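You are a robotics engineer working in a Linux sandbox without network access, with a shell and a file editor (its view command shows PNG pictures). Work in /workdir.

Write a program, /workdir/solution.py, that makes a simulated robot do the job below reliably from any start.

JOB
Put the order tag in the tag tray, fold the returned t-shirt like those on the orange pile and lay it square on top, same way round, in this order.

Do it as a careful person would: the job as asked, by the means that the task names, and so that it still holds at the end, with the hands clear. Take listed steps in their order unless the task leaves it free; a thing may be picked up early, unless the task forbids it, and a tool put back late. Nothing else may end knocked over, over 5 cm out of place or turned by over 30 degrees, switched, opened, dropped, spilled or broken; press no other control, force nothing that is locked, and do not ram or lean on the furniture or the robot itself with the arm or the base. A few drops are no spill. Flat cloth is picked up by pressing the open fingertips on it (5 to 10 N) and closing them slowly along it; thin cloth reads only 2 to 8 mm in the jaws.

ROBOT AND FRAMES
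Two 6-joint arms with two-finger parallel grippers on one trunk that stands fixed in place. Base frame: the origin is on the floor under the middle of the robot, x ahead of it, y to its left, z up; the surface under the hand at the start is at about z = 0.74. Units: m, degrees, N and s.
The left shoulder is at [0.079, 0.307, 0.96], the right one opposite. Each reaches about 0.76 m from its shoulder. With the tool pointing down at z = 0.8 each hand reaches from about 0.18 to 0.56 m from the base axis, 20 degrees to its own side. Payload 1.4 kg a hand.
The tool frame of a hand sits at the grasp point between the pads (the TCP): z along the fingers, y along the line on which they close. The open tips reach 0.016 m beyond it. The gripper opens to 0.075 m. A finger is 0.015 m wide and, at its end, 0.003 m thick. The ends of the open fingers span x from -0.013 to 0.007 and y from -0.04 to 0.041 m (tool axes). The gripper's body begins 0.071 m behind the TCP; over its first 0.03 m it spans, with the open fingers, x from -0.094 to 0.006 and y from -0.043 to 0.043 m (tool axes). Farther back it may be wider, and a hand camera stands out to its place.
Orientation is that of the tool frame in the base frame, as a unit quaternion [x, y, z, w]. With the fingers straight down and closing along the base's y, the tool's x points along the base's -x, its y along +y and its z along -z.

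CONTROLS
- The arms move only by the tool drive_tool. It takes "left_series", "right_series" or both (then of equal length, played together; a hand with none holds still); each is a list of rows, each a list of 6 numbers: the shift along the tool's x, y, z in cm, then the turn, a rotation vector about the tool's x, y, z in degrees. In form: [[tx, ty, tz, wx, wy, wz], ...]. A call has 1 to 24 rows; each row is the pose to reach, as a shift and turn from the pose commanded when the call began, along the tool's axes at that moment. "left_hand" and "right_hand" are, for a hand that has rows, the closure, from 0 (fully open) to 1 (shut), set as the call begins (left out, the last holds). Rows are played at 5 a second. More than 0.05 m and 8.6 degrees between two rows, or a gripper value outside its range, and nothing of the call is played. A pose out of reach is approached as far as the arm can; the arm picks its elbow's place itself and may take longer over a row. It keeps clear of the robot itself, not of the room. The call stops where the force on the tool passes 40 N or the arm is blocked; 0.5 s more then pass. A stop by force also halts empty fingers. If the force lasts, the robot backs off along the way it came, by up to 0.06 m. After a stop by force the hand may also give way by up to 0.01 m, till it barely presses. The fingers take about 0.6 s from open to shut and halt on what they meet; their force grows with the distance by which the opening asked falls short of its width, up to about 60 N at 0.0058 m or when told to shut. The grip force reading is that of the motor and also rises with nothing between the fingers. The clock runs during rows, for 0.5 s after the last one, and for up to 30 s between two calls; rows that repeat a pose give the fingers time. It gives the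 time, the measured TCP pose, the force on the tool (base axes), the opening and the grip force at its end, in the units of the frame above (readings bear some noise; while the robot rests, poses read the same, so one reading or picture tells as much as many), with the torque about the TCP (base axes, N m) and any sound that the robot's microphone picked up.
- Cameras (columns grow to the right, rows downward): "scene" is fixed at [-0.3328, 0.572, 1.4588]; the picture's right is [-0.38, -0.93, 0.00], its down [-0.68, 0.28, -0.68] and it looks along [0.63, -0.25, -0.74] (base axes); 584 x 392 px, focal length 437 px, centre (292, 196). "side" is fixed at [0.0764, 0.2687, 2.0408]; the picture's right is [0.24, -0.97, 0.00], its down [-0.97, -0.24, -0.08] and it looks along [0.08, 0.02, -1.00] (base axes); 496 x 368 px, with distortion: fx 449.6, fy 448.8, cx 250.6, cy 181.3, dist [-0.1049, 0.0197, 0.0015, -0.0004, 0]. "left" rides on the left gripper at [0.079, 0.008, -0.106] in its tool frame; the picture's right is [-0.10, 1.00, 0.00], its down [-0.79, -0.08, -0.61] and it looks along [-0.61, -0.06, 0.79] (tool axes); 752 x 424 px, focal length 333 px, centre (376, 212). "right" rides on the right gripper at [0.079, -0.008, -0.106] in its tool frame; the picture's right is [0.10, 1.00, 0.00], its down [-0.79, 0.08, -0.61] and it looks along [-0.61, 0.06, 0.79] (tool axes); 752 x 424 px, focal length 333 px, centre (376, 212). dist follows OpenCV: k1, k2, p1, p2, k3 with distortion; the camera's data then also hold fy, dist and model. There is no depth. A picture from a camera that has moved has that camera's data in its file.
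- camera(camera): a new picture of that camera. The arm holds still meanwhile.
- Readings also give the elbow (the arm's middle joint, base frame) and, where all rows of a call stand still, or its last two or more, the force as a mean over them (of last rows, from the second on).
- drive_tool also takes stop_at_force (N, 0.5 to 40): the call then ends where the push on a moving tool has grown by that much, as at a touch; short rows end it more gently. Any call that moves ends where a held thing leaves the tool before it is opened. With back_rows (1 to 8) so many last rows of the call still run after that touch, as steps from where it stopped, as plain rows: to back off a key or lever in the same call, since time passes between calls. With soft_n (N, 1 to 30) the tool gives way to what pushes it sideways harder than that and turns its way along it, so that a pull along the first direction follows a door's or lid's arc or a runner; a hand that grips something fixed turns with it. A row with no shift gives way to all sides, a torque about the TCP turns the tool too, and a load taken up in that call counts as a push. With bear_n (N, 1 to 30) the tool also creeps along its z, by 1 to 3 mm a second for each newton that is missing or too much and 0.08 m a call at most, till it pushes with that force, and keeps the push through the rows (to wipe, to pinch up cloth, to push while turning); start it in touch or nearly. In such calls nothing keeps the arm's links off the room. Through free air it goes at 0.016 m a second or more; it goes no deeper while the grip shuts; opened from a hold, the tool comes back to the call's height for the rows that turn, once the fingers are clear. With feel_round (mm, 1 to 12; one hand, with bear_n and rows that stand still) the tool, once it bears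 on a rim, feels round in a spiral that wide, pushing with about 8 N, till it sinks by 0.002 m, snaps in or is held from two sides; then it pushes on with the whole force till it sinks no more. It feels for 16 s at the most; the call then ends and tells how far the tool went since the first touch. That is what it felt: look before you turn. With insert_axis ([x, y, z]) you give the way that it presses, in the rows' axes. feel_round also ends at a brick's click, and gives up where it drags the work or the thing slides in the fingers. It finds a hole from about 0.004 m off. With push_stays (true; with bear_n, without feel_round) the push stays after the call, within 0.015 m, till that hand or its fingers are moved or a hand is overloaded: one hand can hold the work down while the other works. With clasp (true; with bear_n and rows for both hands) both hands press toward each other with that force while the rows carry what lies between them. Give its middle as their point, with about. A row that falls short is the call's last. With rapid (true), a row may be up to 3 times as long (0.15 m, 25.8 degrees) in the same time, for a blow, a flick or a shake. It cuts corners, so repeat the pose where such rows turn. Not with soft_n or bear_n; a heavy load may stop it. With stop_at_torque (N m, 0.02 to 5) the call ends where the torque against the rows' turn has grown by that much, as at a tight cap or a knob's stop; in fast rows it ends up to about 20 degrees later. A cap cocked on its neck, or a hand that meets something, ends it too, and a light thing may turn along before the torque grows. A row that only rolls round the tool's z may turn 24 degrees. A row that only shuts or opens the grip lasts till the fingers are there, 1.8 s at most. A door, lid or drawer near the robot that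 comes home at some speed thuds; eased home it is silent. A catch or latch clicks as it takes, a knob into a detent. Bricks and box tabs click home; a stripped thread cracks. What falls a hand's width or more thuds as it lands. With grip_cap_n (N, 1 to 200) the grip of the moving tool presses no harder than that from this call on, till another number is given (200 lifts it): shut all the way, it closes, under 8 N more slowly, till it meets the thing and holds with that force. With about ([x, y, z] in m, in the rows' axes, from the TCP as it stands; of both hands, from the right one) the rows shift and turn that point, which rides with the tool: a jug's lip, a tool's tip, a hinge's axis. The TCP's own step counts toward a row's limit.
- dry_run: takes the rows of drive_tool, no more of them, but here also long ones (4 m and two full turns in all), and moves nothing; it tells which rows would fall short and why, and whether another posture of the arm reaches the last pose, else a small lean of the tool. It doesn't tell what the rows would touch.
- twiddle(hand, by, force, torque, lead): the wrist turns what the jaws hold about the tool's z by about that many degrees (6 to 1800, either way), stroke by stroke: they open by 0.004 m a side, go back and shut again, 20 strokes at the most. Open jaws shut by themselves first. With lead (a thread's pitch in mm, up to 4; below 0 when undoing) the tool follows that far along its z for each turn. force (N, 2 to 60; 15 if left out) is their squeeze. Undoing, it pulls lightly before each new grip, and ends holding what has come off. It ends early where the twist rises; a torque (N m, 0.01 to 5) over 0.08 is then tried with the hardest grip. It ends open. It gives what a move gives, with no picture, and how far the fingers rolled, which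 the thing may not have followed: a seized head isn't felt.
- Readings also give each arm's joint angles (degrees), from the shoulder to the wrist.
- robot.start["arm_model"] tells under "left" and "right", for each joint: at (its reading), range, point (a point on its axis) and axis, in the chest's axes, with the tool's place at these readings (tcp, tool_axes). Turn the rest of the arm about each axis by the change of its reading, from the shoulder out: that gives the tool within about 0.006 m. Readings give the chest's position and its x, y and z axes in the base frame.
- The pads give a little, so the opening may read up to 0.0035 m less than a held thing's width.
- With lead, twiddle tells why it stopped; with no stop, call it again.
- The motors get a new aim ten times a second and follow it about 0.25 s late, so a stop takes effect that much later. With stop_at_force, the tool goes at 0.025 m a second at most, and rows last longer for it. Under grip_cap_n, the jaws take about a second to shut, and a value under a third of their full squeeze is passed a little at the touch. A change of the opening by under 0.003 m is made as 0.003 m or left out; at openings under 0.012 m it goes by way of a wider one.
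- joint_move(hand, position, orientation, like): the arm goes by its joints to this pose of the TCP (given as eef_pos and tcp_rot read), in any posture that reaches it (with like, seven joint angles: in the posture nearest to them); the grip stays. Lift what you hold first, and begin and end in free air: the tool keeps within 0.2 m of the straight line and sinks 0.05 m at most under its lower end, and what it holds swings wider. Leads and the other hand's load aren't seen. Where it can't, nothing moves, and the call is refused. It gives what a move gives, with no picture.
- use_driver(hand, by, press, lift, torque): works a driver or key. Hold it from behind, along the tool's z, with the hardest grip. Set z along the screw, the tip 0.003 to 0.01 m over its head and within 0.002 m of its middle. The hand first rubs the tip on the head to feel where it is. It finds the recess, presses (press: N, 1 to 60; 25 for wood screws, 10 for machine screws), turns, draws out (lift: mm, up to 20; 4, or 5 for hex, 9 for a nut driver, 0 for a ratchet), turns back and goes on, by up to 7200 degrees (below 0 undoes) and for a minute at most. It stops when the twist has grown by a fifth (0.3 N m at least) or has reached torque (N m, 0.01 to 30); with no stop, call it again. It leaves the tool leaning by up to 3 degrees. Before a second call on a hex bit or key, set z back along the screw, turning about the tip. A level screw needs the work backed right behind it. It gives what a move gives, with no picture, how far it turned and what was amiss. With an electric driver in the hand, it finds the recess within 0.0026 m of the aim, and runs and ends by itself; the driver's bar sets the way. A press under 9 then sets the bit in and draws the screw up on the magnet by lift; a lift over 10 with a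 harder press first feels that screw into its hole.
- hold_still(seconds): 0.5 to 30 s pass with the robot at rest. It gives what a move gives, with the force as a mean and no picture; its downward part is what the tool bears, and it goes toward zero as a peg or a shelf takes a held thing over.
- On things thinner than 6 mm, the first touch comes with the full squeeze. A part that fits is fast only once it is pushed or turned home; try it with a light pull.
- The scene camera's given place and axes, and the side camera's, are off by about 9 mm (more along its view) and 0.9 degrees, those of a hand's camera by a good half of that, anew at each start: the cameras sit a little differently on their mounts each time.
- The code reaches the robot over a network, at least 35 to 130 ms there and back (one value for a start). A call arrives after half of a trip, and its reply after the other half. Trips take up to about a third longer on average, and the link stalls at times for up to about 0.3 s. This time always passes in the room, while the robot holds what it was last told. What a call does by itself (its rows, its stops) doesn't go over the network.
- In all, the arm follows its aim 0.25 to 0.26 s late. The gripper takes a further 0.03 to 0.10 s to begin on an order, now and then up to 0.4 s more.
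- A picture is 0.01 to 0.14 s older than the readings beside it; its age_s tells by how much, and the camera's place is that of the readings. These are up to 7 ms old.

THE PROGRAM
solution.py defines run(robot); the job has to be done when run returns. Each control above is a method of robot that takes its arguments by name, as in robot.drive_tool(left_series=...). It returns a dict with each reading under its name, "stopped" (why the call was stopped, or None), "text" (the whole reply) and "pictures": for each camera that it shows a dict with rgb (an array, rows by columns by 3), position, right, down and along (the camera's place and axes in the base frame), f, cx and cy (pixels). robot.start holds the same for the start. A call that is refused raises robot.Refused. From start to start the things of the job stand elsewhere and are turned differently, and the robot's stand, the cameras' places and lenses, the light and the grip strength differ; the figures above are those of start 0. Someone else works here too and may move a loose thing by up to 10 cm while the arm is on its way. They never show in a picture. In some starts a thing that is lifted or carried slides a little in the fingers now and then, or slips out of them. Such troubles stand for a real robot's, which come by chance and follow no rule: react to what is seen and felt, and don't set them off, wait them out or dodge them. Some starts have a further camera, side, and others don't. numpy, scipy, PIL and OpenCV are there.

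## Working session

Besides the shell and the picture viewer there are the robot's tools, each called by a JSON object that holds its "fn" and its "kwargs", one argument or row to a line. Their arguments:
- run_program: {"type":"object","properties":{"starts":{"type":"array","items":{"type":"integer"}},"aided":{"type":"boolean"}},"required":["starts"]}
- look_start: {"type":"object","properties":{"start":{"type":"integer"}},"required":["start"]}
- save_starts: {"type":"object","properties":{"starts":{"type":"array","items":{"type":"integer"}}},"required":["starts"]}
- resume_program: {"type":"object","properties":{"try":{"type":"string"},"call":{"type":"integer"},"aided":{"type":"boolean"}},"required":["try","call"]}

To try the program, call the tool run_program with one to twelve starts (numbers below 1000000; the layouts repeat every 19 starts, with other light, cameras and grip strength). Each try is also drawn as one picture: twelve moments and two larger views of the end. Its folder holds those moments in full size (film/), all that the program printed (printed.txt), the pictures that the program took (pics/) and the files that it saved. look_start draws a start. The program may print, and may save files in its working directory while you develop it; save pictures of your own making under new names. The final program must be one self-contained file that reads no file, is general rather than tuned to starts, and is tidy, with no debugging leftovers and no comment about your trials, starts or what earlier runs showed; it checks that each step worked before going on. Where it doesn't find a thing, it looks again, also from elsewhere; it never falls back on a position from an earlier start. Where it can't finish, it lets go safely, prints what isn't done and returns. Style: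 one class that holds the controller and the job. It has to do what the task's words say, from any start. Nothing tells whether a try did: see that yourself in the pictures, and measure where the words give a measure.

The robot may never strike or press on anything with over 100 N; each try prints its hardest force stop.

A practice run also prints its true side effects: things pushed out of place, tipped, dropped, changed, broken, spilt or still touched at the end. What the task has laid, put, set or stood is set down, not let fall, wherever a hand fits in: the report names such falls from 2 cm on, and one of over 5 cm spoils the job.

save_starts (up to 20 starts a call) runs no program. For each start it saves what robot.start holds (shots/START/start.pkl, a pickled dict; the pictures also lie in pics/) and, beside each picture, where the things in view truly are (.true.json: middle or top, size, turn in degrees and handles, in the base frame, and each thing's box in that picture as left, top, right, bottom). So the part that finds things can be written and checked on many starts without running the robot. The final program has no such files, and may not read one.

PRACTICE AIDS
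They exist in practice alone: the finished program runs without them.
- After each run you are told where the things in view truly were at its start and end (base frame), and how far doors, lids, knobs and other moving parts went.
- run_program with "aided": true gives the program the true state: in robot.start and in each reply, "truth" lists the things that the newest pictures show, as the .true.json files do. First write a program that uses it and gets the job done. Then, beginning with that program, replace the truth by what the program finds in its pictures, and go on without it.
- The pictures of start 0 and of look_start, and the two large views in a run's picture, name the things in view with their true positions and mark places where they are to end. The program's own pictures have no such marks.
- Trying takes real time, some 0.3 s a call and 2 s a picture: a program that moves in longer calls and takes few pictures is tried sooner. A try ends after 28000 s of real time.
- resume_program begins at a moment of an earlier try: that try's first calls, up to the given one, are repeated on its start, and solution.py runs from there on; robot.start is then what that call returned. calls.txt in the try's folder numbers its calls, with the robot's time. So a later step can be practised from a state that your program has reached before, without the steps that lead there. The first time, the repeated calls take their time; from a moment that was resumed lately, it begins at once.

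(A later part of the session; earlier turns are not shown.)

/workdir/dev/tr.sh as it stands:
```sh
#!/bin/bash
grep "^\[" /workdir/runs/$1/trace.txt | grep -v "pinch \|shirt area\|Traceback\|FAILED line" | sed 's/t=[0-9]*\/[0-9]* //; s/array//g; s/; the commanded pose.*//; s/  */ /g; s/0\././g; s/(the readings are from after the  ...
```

```bash
cd /workdir; for n in 64 59 60 61 62; do echo "=== $n"; cat runs/037_start$n/printed.txt; dev/tr.sh 037_start$n 200; done
```

```text
=== 64
[0] STEP survey
[49] STEP put_tag_in_tray
[77] STEP fold_and_pile
[89] pile guess [6.5600e-01 4.2000e-02 2.5618e+02] seen [6.3900e-01 4.2000e-02 7.7343e+01] [6.61e-01 6.50e-02 7.70e+01] [[1.0, -1.0, 2.0], [6.0, -5.0, -1.0]]
[101] pile to [ .4 .72 77.343]
[110] pile guess [6.3900e-01 8.2000e-02 8.4269e+01] seen [6.4000e-01 6.8000e-02 7.7855e+01] [ .662 .091 78. ] [[1.0, -9.0, 1.0], [.0, -5.0, -1.0]]
[119] pile guess [6.4000e-01 5.4000e-02 8.4146e+01] seen [6.4700e-01 4.9000e-02 7.9569e+01] [6.69e-01 7.30e-02 8.00e+01] [[1.0, -9.0, 1.0], [-.0, -5.0, -1.0]]
[128] pile guess [ .646 .089 86.496] seen [ .647 .084 8.991] [ .667 .109 81. ] [[.0, -9.0, 1.0], [-6.0, -7.0, -1.0]]
[137] pile guess [6.4000e-01 4.0000e-02 8.0991e+01] seen [6.4100e-01 3.9000e-02 8.4032e+01] [6.62e-01 6.30e-02 8.40e+01] [[-.0, -8.0, 1.0], [-7.0, -6.0, -1.0]]
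[146] pile guess [ .638 .117 82.52 ] seen [ .644 .113 8.55 ] [ .664 .138 81. ] [[.0, -9.0, 1.0], [-25.0, -1.0, 1.0]]
[155] pile guess [ .64 .093 8.55 ] seen [ .644 .09 82.086] [ .664 .114 82. ] [[.0, -9.0, 1.0], [-14.0, -8.0, .0]]
[164] pile guess [6.3800e-01 4.5000e-02 8.2086e+01] seen [6.4300e-01 4.6000e-02 8.3975e+01] [6.64e-01 7.00e-02 8.40e+01] [[-.0, -8.0, 1.0], [-7.0, -6.0, .0]]
[173] pile guess [ .64 .124 82.463] seen [ .644 .123 79.827] [ .664 .147 8. ] [[1.0, -9.0, 1.0], [-29.0, -12.0, 2.0]]
[182] pile guess [ .644 .109 85.838] seen [ .649 .115 8.371] [ .669 .139 8. ] [[-1.0, -8.0, 2.0], [-26.0, -8.0, 2.0]]
[191] pile guess [ .649 .101 86.663] seen [ .652 .105 82.761] [ .672 .129 83. ] [[-.0, -8.0, 1.0], [-21.0, -4.0, .0]]
[201] pile guess [6.4200e-01 2.5000e-02 8.2761e+01] seen [6.4700e-01 1.8000e-02 8.7468e+01] [6.69e-01 4.30e-02 8.80e+01] [[-1.0, -8.0, 1.0], [-7.0, -2.0, -1.0]]
[210] pile guess [ .639 .096 85.956] seen [ .647 .094 87.179] [ .667 .12 87. ] [[-1.0, -8.0, 2.0], [-27.0, -3.0, .0]]
[219] pile guess [6.3800e-01 5.1000e-02 8.7463e+01] seen [6.4400e-01 4.8000e-02 9.0758e+01] [6.64e-01 7.40e-02 9.10e+01] [[-1.0, -7.0, 1.0], [-9.0, -3.0, -3.0]]
[228] pile guess [ .637 .092 9.474] seen [6.4200e-01 9.2000e-02 9.2091e+01] [ .661 .117 92. ] [[-.0, -7.0, 2.0], [-16.0, -3.0, -3.0]]
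[237] pile guess [6.2700e-01 1.9000e-02 8.2712e+01] seen [6.3100e-01 1.7000e-02 8.6775e+01] [6.52e-01 4.10e-02 8.70e+01] [[-1.0, -8.0, 2.0], [-5.0, -5.0, -2.0]]
[246] pile guess [ .625 .095 92.49 ] seen [ .634 .098 89.272] [ .653 .123 9. ] [[.0, -7.0, 1.0], [-35.0, -6.0, -2.0]]
[272] drag left [.579 .11 .812] [.568 .396 .813] tilt [22, 18, 14, 14, 14] [6, 13, 19, 21, 19, 18, 18, 21, 19, 20, 18, 21, 20, 22, 22, 22, 22, 23, 22, 21, 23]
[276] pile guess [ .623 .384 84.505] seen [ .629 .383 81.216] [ .642 .406 82. ] [[-3.0, -8.0, 2.0], [-39.0, -9.0, -1.0]]
[310] drag left [.6 .357 .812] [.371 .696 .813] tilt [20, 12, 4, 2, 10] [6, 10, 19, 20, 18, 21, 20, 18, 19, 20, 20, 21, 23, 25, 22, 25, 25, 25, 24, 23, 25, 22, 23, 22, 22, 23, 23, 21, 23, 22]
[314] pile guess [ .398 .725 77.346] seen [ .399 .726 77.088] [ .403 .742 78. ] [[-4.0, -12.0, 2.0], [-48.0, -17.0, .0]]
[314] SLID True [-.001 .006 -.254]
[326] grasp any
[342] width .397
[342] lay .397 [ .37 .35 -3. ] .25
[374] grasp ('sleeve', 'hem', False)
[387] width .337
[387] lay .337 [ .62 .11 -3. ] -.34
[406] grasp ('sleeve', 'hem', True)
[419] width .314
[419] lay .314 [ .36 .23 -3. ] .34
[439] grasp ('hem', 'hem', True)
[451] width .276
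[451] lay .276 [ .64 .11 -25. ] -.42
[470] grasp ('sleeve', 'sleeve', False)
[484] width .439
[484] lay .439 [ .34 .33 -25. ] .33
[504] grasp ('hem', 'hem', True)
[517] width .291
[517] lay .291 [ .64 .11 -25. ] -.42
[537] FLAT [6.77000e-01 1.03000e-01 1.52063e+02]
[610] STRIP
[635] PACKET False [ .58 .163 -25.846 .227 .208] out .008 sun None
[635] FAILED RuntimeError('the t-shirt is not folded neatly')
[635] SETDOWN {'left': False, 'right': False}
[637] STEP fold_and_pile
[657] grasp any
[670] width .262
[670] lay .262 [ .32 .3 -2. ] .25
[690] grasp any
[704] width .341
[704] lay .341 [ .36 .32 -3. ] .25
[724] grasp any
[739] width .48
[739] lay .44 [ .38 .37 -3. ] .25
[771] grasp ('hem', 'hem', True)
[784] width .339
[784] lay .339 [ .32 .29 -25. ] .33
[792] SHORT right cmd [ .241 -.473 1.04 ] read [ .224 -.486 1.01 ] 3.18 [1.4, -1.1, .2]
[805] grasp ('sleeve', 'sleeve', False)
[811] SHORT right cmd [.233 .159 .756] read [.236 .16 .799] .193 [.4, -.3, .2]
[821] width .363
[821] lay .363 [ .33 .3 -25. ] .33
[829] SHORT right cmd [ .241 -.473 1.04 ] read [ .228 -.485 1.008] 3.236 [1.6, -1.8, -.1]
[842] FAILED ", line 2117, in logged
[842] end
=== 59
[0] STEP survey
[53] STEP put_tag_in_tray
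[81] STEP fold_and_pile
[89] tray from [ .432 .26 132.729] to [ .44 .44 132.729]
[105] TRAY True [ .442 .44 133.219] [.433, .445, .757] -46.0
[117] grasp any
[133] width .356
[133] lay .356 [ .29 -.07 . ] .25
[152] grasp any
[165] width .405
[165] lay .405 [ .29 -.07 . ] .25
[184] grasp ('hem', 'hem', True)
[199] width .351
[199] lay .351 [ .24 -.05 . ] .33
[218] grasp ('sleeve', 'hem', False)
[232] width .304
[232] lay .304 [ .61 . -3. ] -.34
[251] grasp ('hem', 'hem', True)
[264] width .253
[264] lay .253 [.64 . . ] -.42
[283] grasp ('hem', 'hem', True)
[298] width .271
[298] lay .271 [.64 . . ] -.42
[317] grasp ('sleeve', 'sleeve', False)
[330] width .379
[330] lay .379 [ .24 -.05 . ] .33
[349] grasp ('hem', 'hem', True)
[362] width .287
[362] lay .287 [.64 . . ] -.42
[381] FLAT [ 6.6900e-01 -1.0000e-03 1.8021e+02]
[436] STRIP
[444] EMPTY ['left']
[461] PACKET False [ .457 -.002 1.115 .396 .188] out .019 sun None
[470] EMPTY ['left']
[487] PACKET False [ .456 -.003 1.342 .394 .188] out .021 sun None
[496] EMPTY ['left']
[513] PACKET False [ .456 -.002 1.401 .393 .188] out .022 sun None
[522] EMPTY ['left']
[539] PACKET False [ .458 -.003 .989 .397 .187] out .018 sun None
[565] PACKET True [ .574 -.002 -1.545 .198 .182] out .004 sun None
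[569] pile guess [ .534 -.39 21.858] seen [ .522 -.387 21.39 ] [ .542 -.374 22. ] [[3.0, -1.0, 1.0], [9.0, -2.0, -2.0]]
[569] pile to [ .326 .005 -1.545]
[578] pile guess [ .521 -.334 -3.324] seen [ .536 -.328 -3.763] [ .555 -.317 -3. ] [[4.0, -9.0, 1.0], [4.0, -9.0, .0]]
[587] pile guess [ .518 -.404 -5.908] seen [ .528 -.393 -4.217] [ .547 -.385 -4. ] [[5.0, -1.0, 1.0], [5.0, 4.0, 1.0]]
[596] pile guess [ .519 -.315 -2.072] seen [ .531 -.308 -5.038] [ .549 -.298 -4. ] [[4.0, -9.0, .0], [6.0, -7.0, 1.0]]
[605] pile guess [ .519 -.343 -15.556] seen [ .519 -.343 -9.699] [ .537 -.335 -9. ] [[4.0, -14.0, .0], [7.0, -9.0, 2.0]]
[614] pile guess [ .492 -.416 -11.844] seen [ .503 -.416 -11.828] [ .522 -.409 -11. ] [[5.0, -14.0, .0], [7.0, 8.0, 3.0]]
[623] pile guess [ .506 -.338 -9.683] seen [ .509 -.333 -15.442] [ .527 -.325 -15. ] [[4.0, -11.0, .0], [12.0, -17.0, 5.0]]
[632] pile guess [ .476 -.403 -17.586] seen [ .493 -.403 -13.451] [ .511 -.396 -13. ] [[4.0, -13.0, .0], [11.0, -14.0, 4.0]]
[641] pile guess [ .497 -.325 -11.307] seen [ .506 -.325 -19.72 ] [ .523 -.318 -19. ] [[3.0, -9.0, .0], [11.0, -9.0, 3.0]]
[650] pile guess [ .467 -.392 -21.865] seen [ .486 -.399 -19.29 ] [ .503 -.394 -19. ] [[4.0, -7.0, .0], [11.0, -9.0, 4.0]]
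[659] pile guess [ .488 -.33 -3.492] seen [ .485 -.324 -8.282] [ .503 -.316 -8. ] [[4.0, -12.0, 1.0], [11.0, -21.0, 2.0]]
[668] pile guess [ .46 -.397 -1.427] seen [ .47 -.396 -4.077] [ .488 -.389 -4. ] [[4.0, -1.0, 1.0], [12.0, -7.0, 1.0]]
[677] pile guess [ .455 -.335 16.122] seen [ .458 -.332 14.928] [ .476 -.321 15. ] [[4.0, -3.0, 1.0], [12.0, -2.0, 1.0]]
[686] pile guess [ .425 -.261 17.072] seen [ .435 -.258 7.79 ] [ .452 -.249 8. ] [[6.0, .0, 1.0], [12.0, 2.0, 1.0]]
[695] pile guess [ .446 -.337 7.79 ] seen [ .458 -.339 16.13 ] [ .476 -.33 16. ] [[5.0, -5.0, 1.0], [12.0, -3.0, 1.0]]
[704] pile guess [ .424 -.271 25.026] seen [ .433 -.263 21.871] [ .449 -.253 22. ] [[2.0, -7.0, 1.0], [8.0, -7.0, 1.0]]
[713] pile guess [ .392 -.214 42.07 ] seen [ .395 -.21 41.658] [ .409 -.197 42. ] [[-.0, -6.0, .0], [5.0, -5.0, 1.0]]
[722] pile guess [ .333 -.162 43.803] seen [ .338 -.158 37.728] [ .352 -.146 38. ] [[-1.0, -6.0, 1.0], [4.0, -6.0, 1.0]]
[731] pile guess [ .323 -.106 13.014] seen [ .332 -.105 13.854] [ .344 -.096 15. ] [[5.0, -.0, .0], [1.0, -1.0, .0]]
[740] pile guess [ .321 -.061 13.854] seen [ .325 -.06 9.99 ] [ .337 -.052 11. ] [[6.0, 2.0, .0], [11.0, 2.0, .0]]
[749] pile guess [.326 .017 1.094] seen [ .332 .013 -5.603] [ .343 .015 -6. ] [[4.0, -6.0, 1.0], [7.0, -4.0, 1.0]]
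[749] SLID True [ .007 .008 -4.058]
[758] pile guess [ .332 .013 -5.603] seen [ .333 .012 -6.206] [ .343 .015 -6. ] [[4.0, -6.0, 1.0], [7.0, -4.0, 1.0]]
[781] INSPECT False [-.064 -.02 -8.059]
[781] JUDGE corners [[-100, -95], [66, -117], [100, 94], [-99, 90]] neck [85, -18] own [[95, 36], [79, -77], [-30, -76], [-22, 23]] z [9, 7, 13, 5, 6] top .038
[781] [ .34 .014 -5. ] [[5.0, -5.0, .0], [1.0, -4.0, .0]]
[781] FAILED RuntimeError('the t-shirt does not lie square on the pile')
[781] SETDOWN {'left': False, 'right': False}
[783] STEP fold_and_pile
[806] pile guess [3.30000e-01 9.00000e-03 3.51724e+02] seen [3.31000e-01 1.20000e-02 3.54797e+02] [ .34 .014 -5. ] [[5.0, -5.0, .0], [1.0, -4.0, .0]]
[830] pile to [ .52 -.46 354.797]
[839] pile guess [ 3.38000e-01 -6.50000e-02 3.63693e+02] seen [ 3.42000e-01 -7.10000e-02 3.73284e+02] [ .354 -.062 14. ] [[7.0, 2.0, .0], [11.0, 2.0, .0]]
[848] pile guess [ 3.73000e-01 -1.42000e-01 3.75428e+02] seen [ 3.86000e-01 -1.44000e-01 3.80455e+02] [ .4 -.134 21. ] [[4.0, -3.0, .0], [7.0, -3.0, .0]]
[869] pile guess [ 4.14000e-01 -2.19000e-01 3.80455e+02] seen [ .432 -.217 23.998] [ .436 -.208 24. ] [[4.0, -6.0, .0], [6.0, -6.0, .0]]
[879] pile guess [ .449 -.292 15.102] seen [ .443 -.288 1.632] [ .46 -.279 11. ] [[7.0, 1.0, .0], [9.0, 1.0, .0]]
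[888] pile guess [ .443 -.366 8.487] seen [ .457 -.362 1.605] [ .475 -.354 11. ] [[8.0, .0, -1.0], [9.0, .0, -1.0]]
[897] pile guess [ .457 -.44 8.461] seen [ .469 -.434 9.528] [ .489 -.426 1. ] [[8.0, -.0, -1.0], [9.0, -1.0, -1.0]]
[906] pile guess [ .467 -.459 -5.946] seen [ .465 -.462 -.839] [ .485 -.455 -1. ] [[6.0, -7.0, .0], [7.0, -7.0, .0]]
[915] pile guess [ .509 -.456 -1.123] seen [ .5 -.461 -1.35 ] [ .52 -.453 -1. ] [[6.0, -7.0, -1.0], [7.0, -7.0, -1.0]]
[924] pile guess [ .519 -.459 -1.237] seen [ .515 -.46 -1.653] [ .537 -.452 -1. ] [[6.0, -7.0, -1.0], [6.0, -7.0, -1.0]]
[924] SLID True [-5.0000e-03 .0000e+00 -3.5645e+02]
[936] grasp any
[951] width .284
[951] lay .284 [ .28 -.14 . ] .25
[970] grasp any
[982] width .383
[982] lay .383 [ .29 -.13 . ] .25
[1001] grasp ('sleeve', 'hem', True)
[1014] width .326
[1014] lay .326 [ .36 .15 -3. ] .34
[1034] FAILED ", line 2117, in logged
[1034] end
=== 60
[0] STEP survey
[49] STEP put_tag_in_tray
[77] STEP fold_and_pile
[85] tray from [ .57 .184 89.244] to [ .48 .36 89.244]
[101] TRAY True [ .481 .36 89.414] [.478, .364, .757] -9.0
[125] grasp any
[142] width .432
[142] lay .432 [ .38 -.04 . ] .25
[161] grasp ('sleeve', 'hem', False)
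[174] width .354
[174] lay .354 [ .66 -.07 -5. ] -.34
[193] grasp ('sleeve', 'hem', False)
[206] width .347
[206] lay .347 [ .66 -.07 -5. ] -.34
[225] grasp ('sleeve', 'hem', True)
[237] width .28
[237] lay .28 [ .31 -.02 . ] .33
[256] grasp ('hem', 'hem', True)
[268] width .277
[268] lay .277 [.68 . . ] -.42
[287] grasp ('sleeve', 'sleeve', False)
[302] width .438
[302] lay .438 [ .31 -.02 . ] .33
[321] grasp ('hem', 'hem', True)
[334] width .292
[334] lay .292 [.68 . . ] -.42
[353] FLAT [7.14000e-01 5.00000e-03 1.80788e+02]
[408] STRIP
[433] PACKET True [.64 .007 3.843 .215 .184] out .009 sun [-3.700e-02 -5.000e-03 -7.795e+00]
[437] pile guess [ .517 -.629 333.242] seen [ .518 -.627 335.284] [ .541 -.622 -25. ] [[1.0, -5.0, 1.0], [5.0, 3.0, -1.0]]
[437] pile to [ .384 -.011 3.843]
[454] SHORT right cmd [ .443 -.426 .781] read [ .499 -.48 .803] 18.825 [3.6, -11.9, 27.4]
[456] SHORT right cmd [ .499 -.48 .882] read [ .461 -.445 .856] 18.344 [-3.0, 1.5, -.1]
[456] drag right [ .492 -.623 .812] [ .381 -.191 .813] tilt [20, 0, 0, 0, 0] [7, 14, 18, 18, 22, 19, 17, 18, 17, 18, 23, 24, 23, 24, 27]
[460] pile guess [ .519 -.501 341.15 ] seen [ .486 -.461 338.222] [ .509 -.457 -22. ] [[6.0, -9.0, 2.0], [13.0, -3.0, .0]]
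[469] pile guess [ .491 -.398 358.42 ] seen [ .504 -.393 357.33 ] [ .526 -.385 -3. ] [[7.0, -9.0, 2.0], [14.0, -4.0, 1.0]]
[478] pile guess [ 4.93000e-01 -3.17000e-01 3.66226e+02] seen [ 5.07000e-01 -3.15000e-01 3.60579e+02] [ .528 -.306 1. ] [[1.0, -5.0, 2.0], [16.0, 1.0, 1.0]]
[487] pile guess [ .487 -.381 344.782] seen [ .501 -.384 344.171] [ .522 -.378 -16. ] [[8.0, -12.0, 2.0], [13.0, -7.0, 1.0]]
[496] pile guess [ 4.96000e-01 -3.31000e-01 3.68886e+02] seen [ 5.04000e-01 -3.27000e-01 3.70219e+02] [ .525 -.317 1. ] [[1.0, -2.0, 2.0], [15.0, 2.0, 1.0]]
[515] drag right [ .506 -.337 .813] [ .401 -.21 .813] tilt [0, 0, 0, 0, 0] [3, 11, 18, 21, 23, 25, 24, 24, 23, 23, 23, 22, 22, 22, 24]
[519] pile guess [ 4.0200e-01 -1.9700e-01 3.6385e+02] seen [ 4.0500e-01 -1.9200e-01 3.6392e+02] [ .424 -.184 4. ] [[1.0, -3.0, 3.0], [15.0, -.0, 2.0]]
[528] pile guess [ 3.86000e-01 -1.18000e-01 3.72816e+02] seen [ 3.97000e-01 -1.14000e-01 3.66188e+02] [ .414 -.107 7. ] [[1.0, -1.0, 2.0], [15.0, 3.0, 1.0]]
[537] pile guess [ 3.84000e-01 -7.90000e-02 3.76706e+02] seen [ 3.82000e-01 -7.80000e-02 3.69727e+02] [ .398 -.071 1. ] [[1.0, -2.0, 2.0], [14.0, 4.0, 2.0]]
[546] pile guess [ 3.82000e-01 -3.50000e-02 3.65188e+02] seen [ 3.84000e-01 -3.90000e-02 3.60223e+02] [ .4 -.034 1. ] [[1.0, -4.0, 2.0], [14.0, 1.0, 1.0]]
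[555] pile guess [ 3.84000e-01 -1.90000e-02 3.60223e+02] seen [ 3.86000e-01 -2.20000e-02 3.58108e+02] [ .401 -.017 -1. ] [[1.0, -6.0, 2.0], [13.0, .0, 1.0]]
[555] SLID True [ 2.00000e-03 -1.20000e-02 3.54265e+02]
[565] pile guess [ 3.86000e-01 -2.20000e-02 3.58108e+02] seen [ 3.87000e-01 -2.10000e-02 3.58736e+02] [ .401 -.017 -1. ] [[1.0, -6.0, 2.0], [13.0, .0, 1.0]]
[588] INSPECT True [-.04 -.018 2.389]
[588] JUDGE corners [[-110, 72], [-93, -95], [116, -71], [75, 98]] neck [102, 4] own [[82, 40], [90, -18], [-3, -5], [-19, 59]] z [11, 12, 7, 10, 2] top .042
[588] [ .399 -.016 -2. ] [[11.0, -7.0, 3.0], [13.0, -1.0, 2.0]]
[588] STEP put_pile_back
[592] pile guess [ 3.87000e-01 -2.10000e-02 3.58736e+02] seen [ 3.87000e-01 -1.60000e-02 3.58146e+02] [ .399 -.016 -2. ] [[11.0, -7.0, 3.0], [13.0, -1.0, 2.0]]
[592] pile to [ .518 -.627 335.284]
[601] pile guess [ 3.99000e-01 -9.20000e-02 3.67042e+02] seen [ 4.00000e-01 -8.10000e-02 3.73002e+02] [ .414 -.077 13. ] [[1.0, -4.0, 3.0], [14.0, 1.0, 2.0]]
[610] pile guess [ 4.18000e-01 -1.59000e-01 3.73002e+02] seen [ 4.25000e-01 -1.56000e-01 3.75557e+02] [ .439 -.149 16. ] [[9.0, -7.0, 2.0], [12.0, -3.0, 2.0]]
[620] pile guess [ 4.46000e-01 -2.33000e-01 3.75557e+02] seen [ 4.53000e-01 -2.31000e-01 3.78528e+02] [ .468 -.222 19. ] [[9.0, -8.0, 2.0], [11.0, -5.0, 2.0]]
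[629] pile guess [ 4.78000e-01 -3.07000e-01 3.78528e+02] seen [ 4.87000e-01 -3.08000e-01 3.83909e+02] [ .503 -.296 24. ] [[6.0, -1.0, 2.0], [8.0, -8.0, 2.0]]
[638] pile guess [ .493 -.371 363.711] seen [ .494 -.375 364.883] [ .511 -.366 5. ] [[12.0, -1.0, 2.0], [12.0, -.0, 2.0]]
[647] pile guess [ .486 -.452 355.987] seen [ .493 -.452 358.591] [ .511 -.442 -1. ] [[11.0, -6.0, 2.0], [12.0, -5.0, 2.0]]
[656] pile guess [ .477 -.527 349.695] seen [ .485 -.528 353.35 ] [ .504 -.518 -7. ] [[9.0, -1.0, 3.0], [9.0, -1.0, 3.0]]
[665] pile guess [ .543 -.555 334.914] seen [ .537 -.555 345.169] [ .557 -.547 -15. ] [[9.0, -12.0, 3.0], [9.0, -12.0, 3.0]]
[674] pile guess [ .533 -.599 349.708] seen [ .535 -.592 351.533] [ .556 -.58 -9. ] [[9.0, -12.0, 3.0], [9.0, -12.0, 3.0]]
[683] pile guess [ .522 -.625 339.6 ] seen [ .53 -.629 335.298] [ .549 -.619 -24. ] [[7.0, -7.0, 2.0], [7.0, -7.0, 2.0]]
[683] SLID True [ .013 -.003 .014]
[687] JUDGE corners [[-93, -97], [116, -72], [75, 96], [-110, 72]] neck [102, 3] own [[82, 38], [90, -19], [-3, -7], [-18, 59]] z [11, 12, 7, 10, 2] top .041
[687] STEP put_tray_back
[687] tray from [ .481 .36 89.414] to [ .57 .184 89.244]
[703] TRAY True [ .574 .185 89.424] [.573, .192, .757] -9.0
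[703] STEP rest
[705] end
=== 61
[0] STEP survey
[49] STEP put_tag_in_tray
[77] STEP fold_and_pile
[85] tray from [ .538 .216 86.998] to [ .54 .38 86.998]
[101] TRAY True [ .542 .377 86.823] [.515, .401, .757] -9.0
[113] grasp any
[126] width .255
[126] lay .255 [ .34 -.13 . ] .25
[145] grasp any
[159] width .351
[159] lay .351 [ .34 -.13 . ] .25
[178] grasp ('sleeve', 'sleeve', True)
[191] width .387
[191] lay .387 [ .27 -.11 . ] .33
[210] grasp ('hem', 'sleeve', False)
[224] width .344
[224] lay .344 [ .64 -.09 15. ] -.34
[243] grasp ('hem', 'sleeve', False)
[257] width .355
[257] lay .355 [ .64 -.1 15. ] -.34
[276] grasp ('hem', 'hem', True)
[289] width .294
[289] lay .294 [.64 . . ] -.42
[308] grasp ('hem', 'hem', True)
[319] EMPTY ['left']
[329] width .272
[329] lay .272 [.64 . . ] -.42
[348] grasp ('sleeve', 'sleeve', False)
[361] width .38
[361] lay .38 [ .27 -.11 . ] .33
[380] grasp ('hem', 'hem', True)
[393] width .293
[393] lay .293 [.64 . . ] -.42
[412] FLAT [6.69000e-01 1.40000e-02 1.82255e+02]
[426] SHORT right cmd [.607 .029 .785] read [ .611 -. .791] 1.208 [3.0, .6, 1.1]
[566] FAILED RuntimeError('a side of the t-shirt is not folded in')
[566] SETDOWN {'left': False, 'right': False}
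[568] STEP fold_and_pile
[588] grasp ('hem', 'hem', False)
[600] width .296
[600] lay .296 [ .27 -.11 . ] .33
[619] grasp ('hem', 'hem', True)
[633] width .288
[633] lay .288 [.64 . . ] -.42
[652] FAILED ", line 2117, in logged
[652] end
=== 62
[0] STEP survey
[49] STEP put_tag_in_tray
[78] STEP fold_and_pile
[86] tray from [ .399 .228 -4.618] to [ .4 .3 -4.618]
[102] TRAY True [ .402 .299 -3.83 ] [.41, .295, .757] -4.0
[126] grasp any
[137] width .219
[137] lay .219 [ .33 -.14 . ] .25
[156] grasp ('sleeve', 'hem', False)
[171] width .33
[171] lay .33 [ .63 -.07 -15. ] -.34
[190] grasp ('sleeve', 'sleeve', True)
[204] width .376
[204] lay .376 [ .26 -.13 . ] .33
[223] grasp ('sleeve', 'hem', False)
[236] width .343
[236] lay .343 [ .63 -.07 -15. ] -.34
[255] grasp ('hem', 'hem', True)
[268] width .246
[268] lay .246 [ .63 -.01 . ] -.42
[287] grasp ('hem', 'sleeve', False)
[300] width .301
[300] lay .301 [ .64 -.08 25. ] -.34
[319] grasp ('sleeve', 'sleeve', True)
[334] width .397
[334] lay .397 [ .26 -.13 . ] .33
[353] grasp ('sleeve', 'hem', True)
[366] width .236
[366] lay .236 [ .26 -.13 . ] .33
[385] grasp ('sleeve', 'sleeve', False)
[401] width .378
[401] lay .378 [ .26 -.13 . ] .33
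[420] grasp ('hem', 'sleeve', False)
[437] width .333
[437] lay .333 [ .64 -.11 2. ] -.34
[456] grasp ('hem', 'sleeve', True)
[471] width .336
[471] lay .336 [ .36 -.24 3. ] .34
[490] FAILED ", line 2117, in logged
[490] end
```

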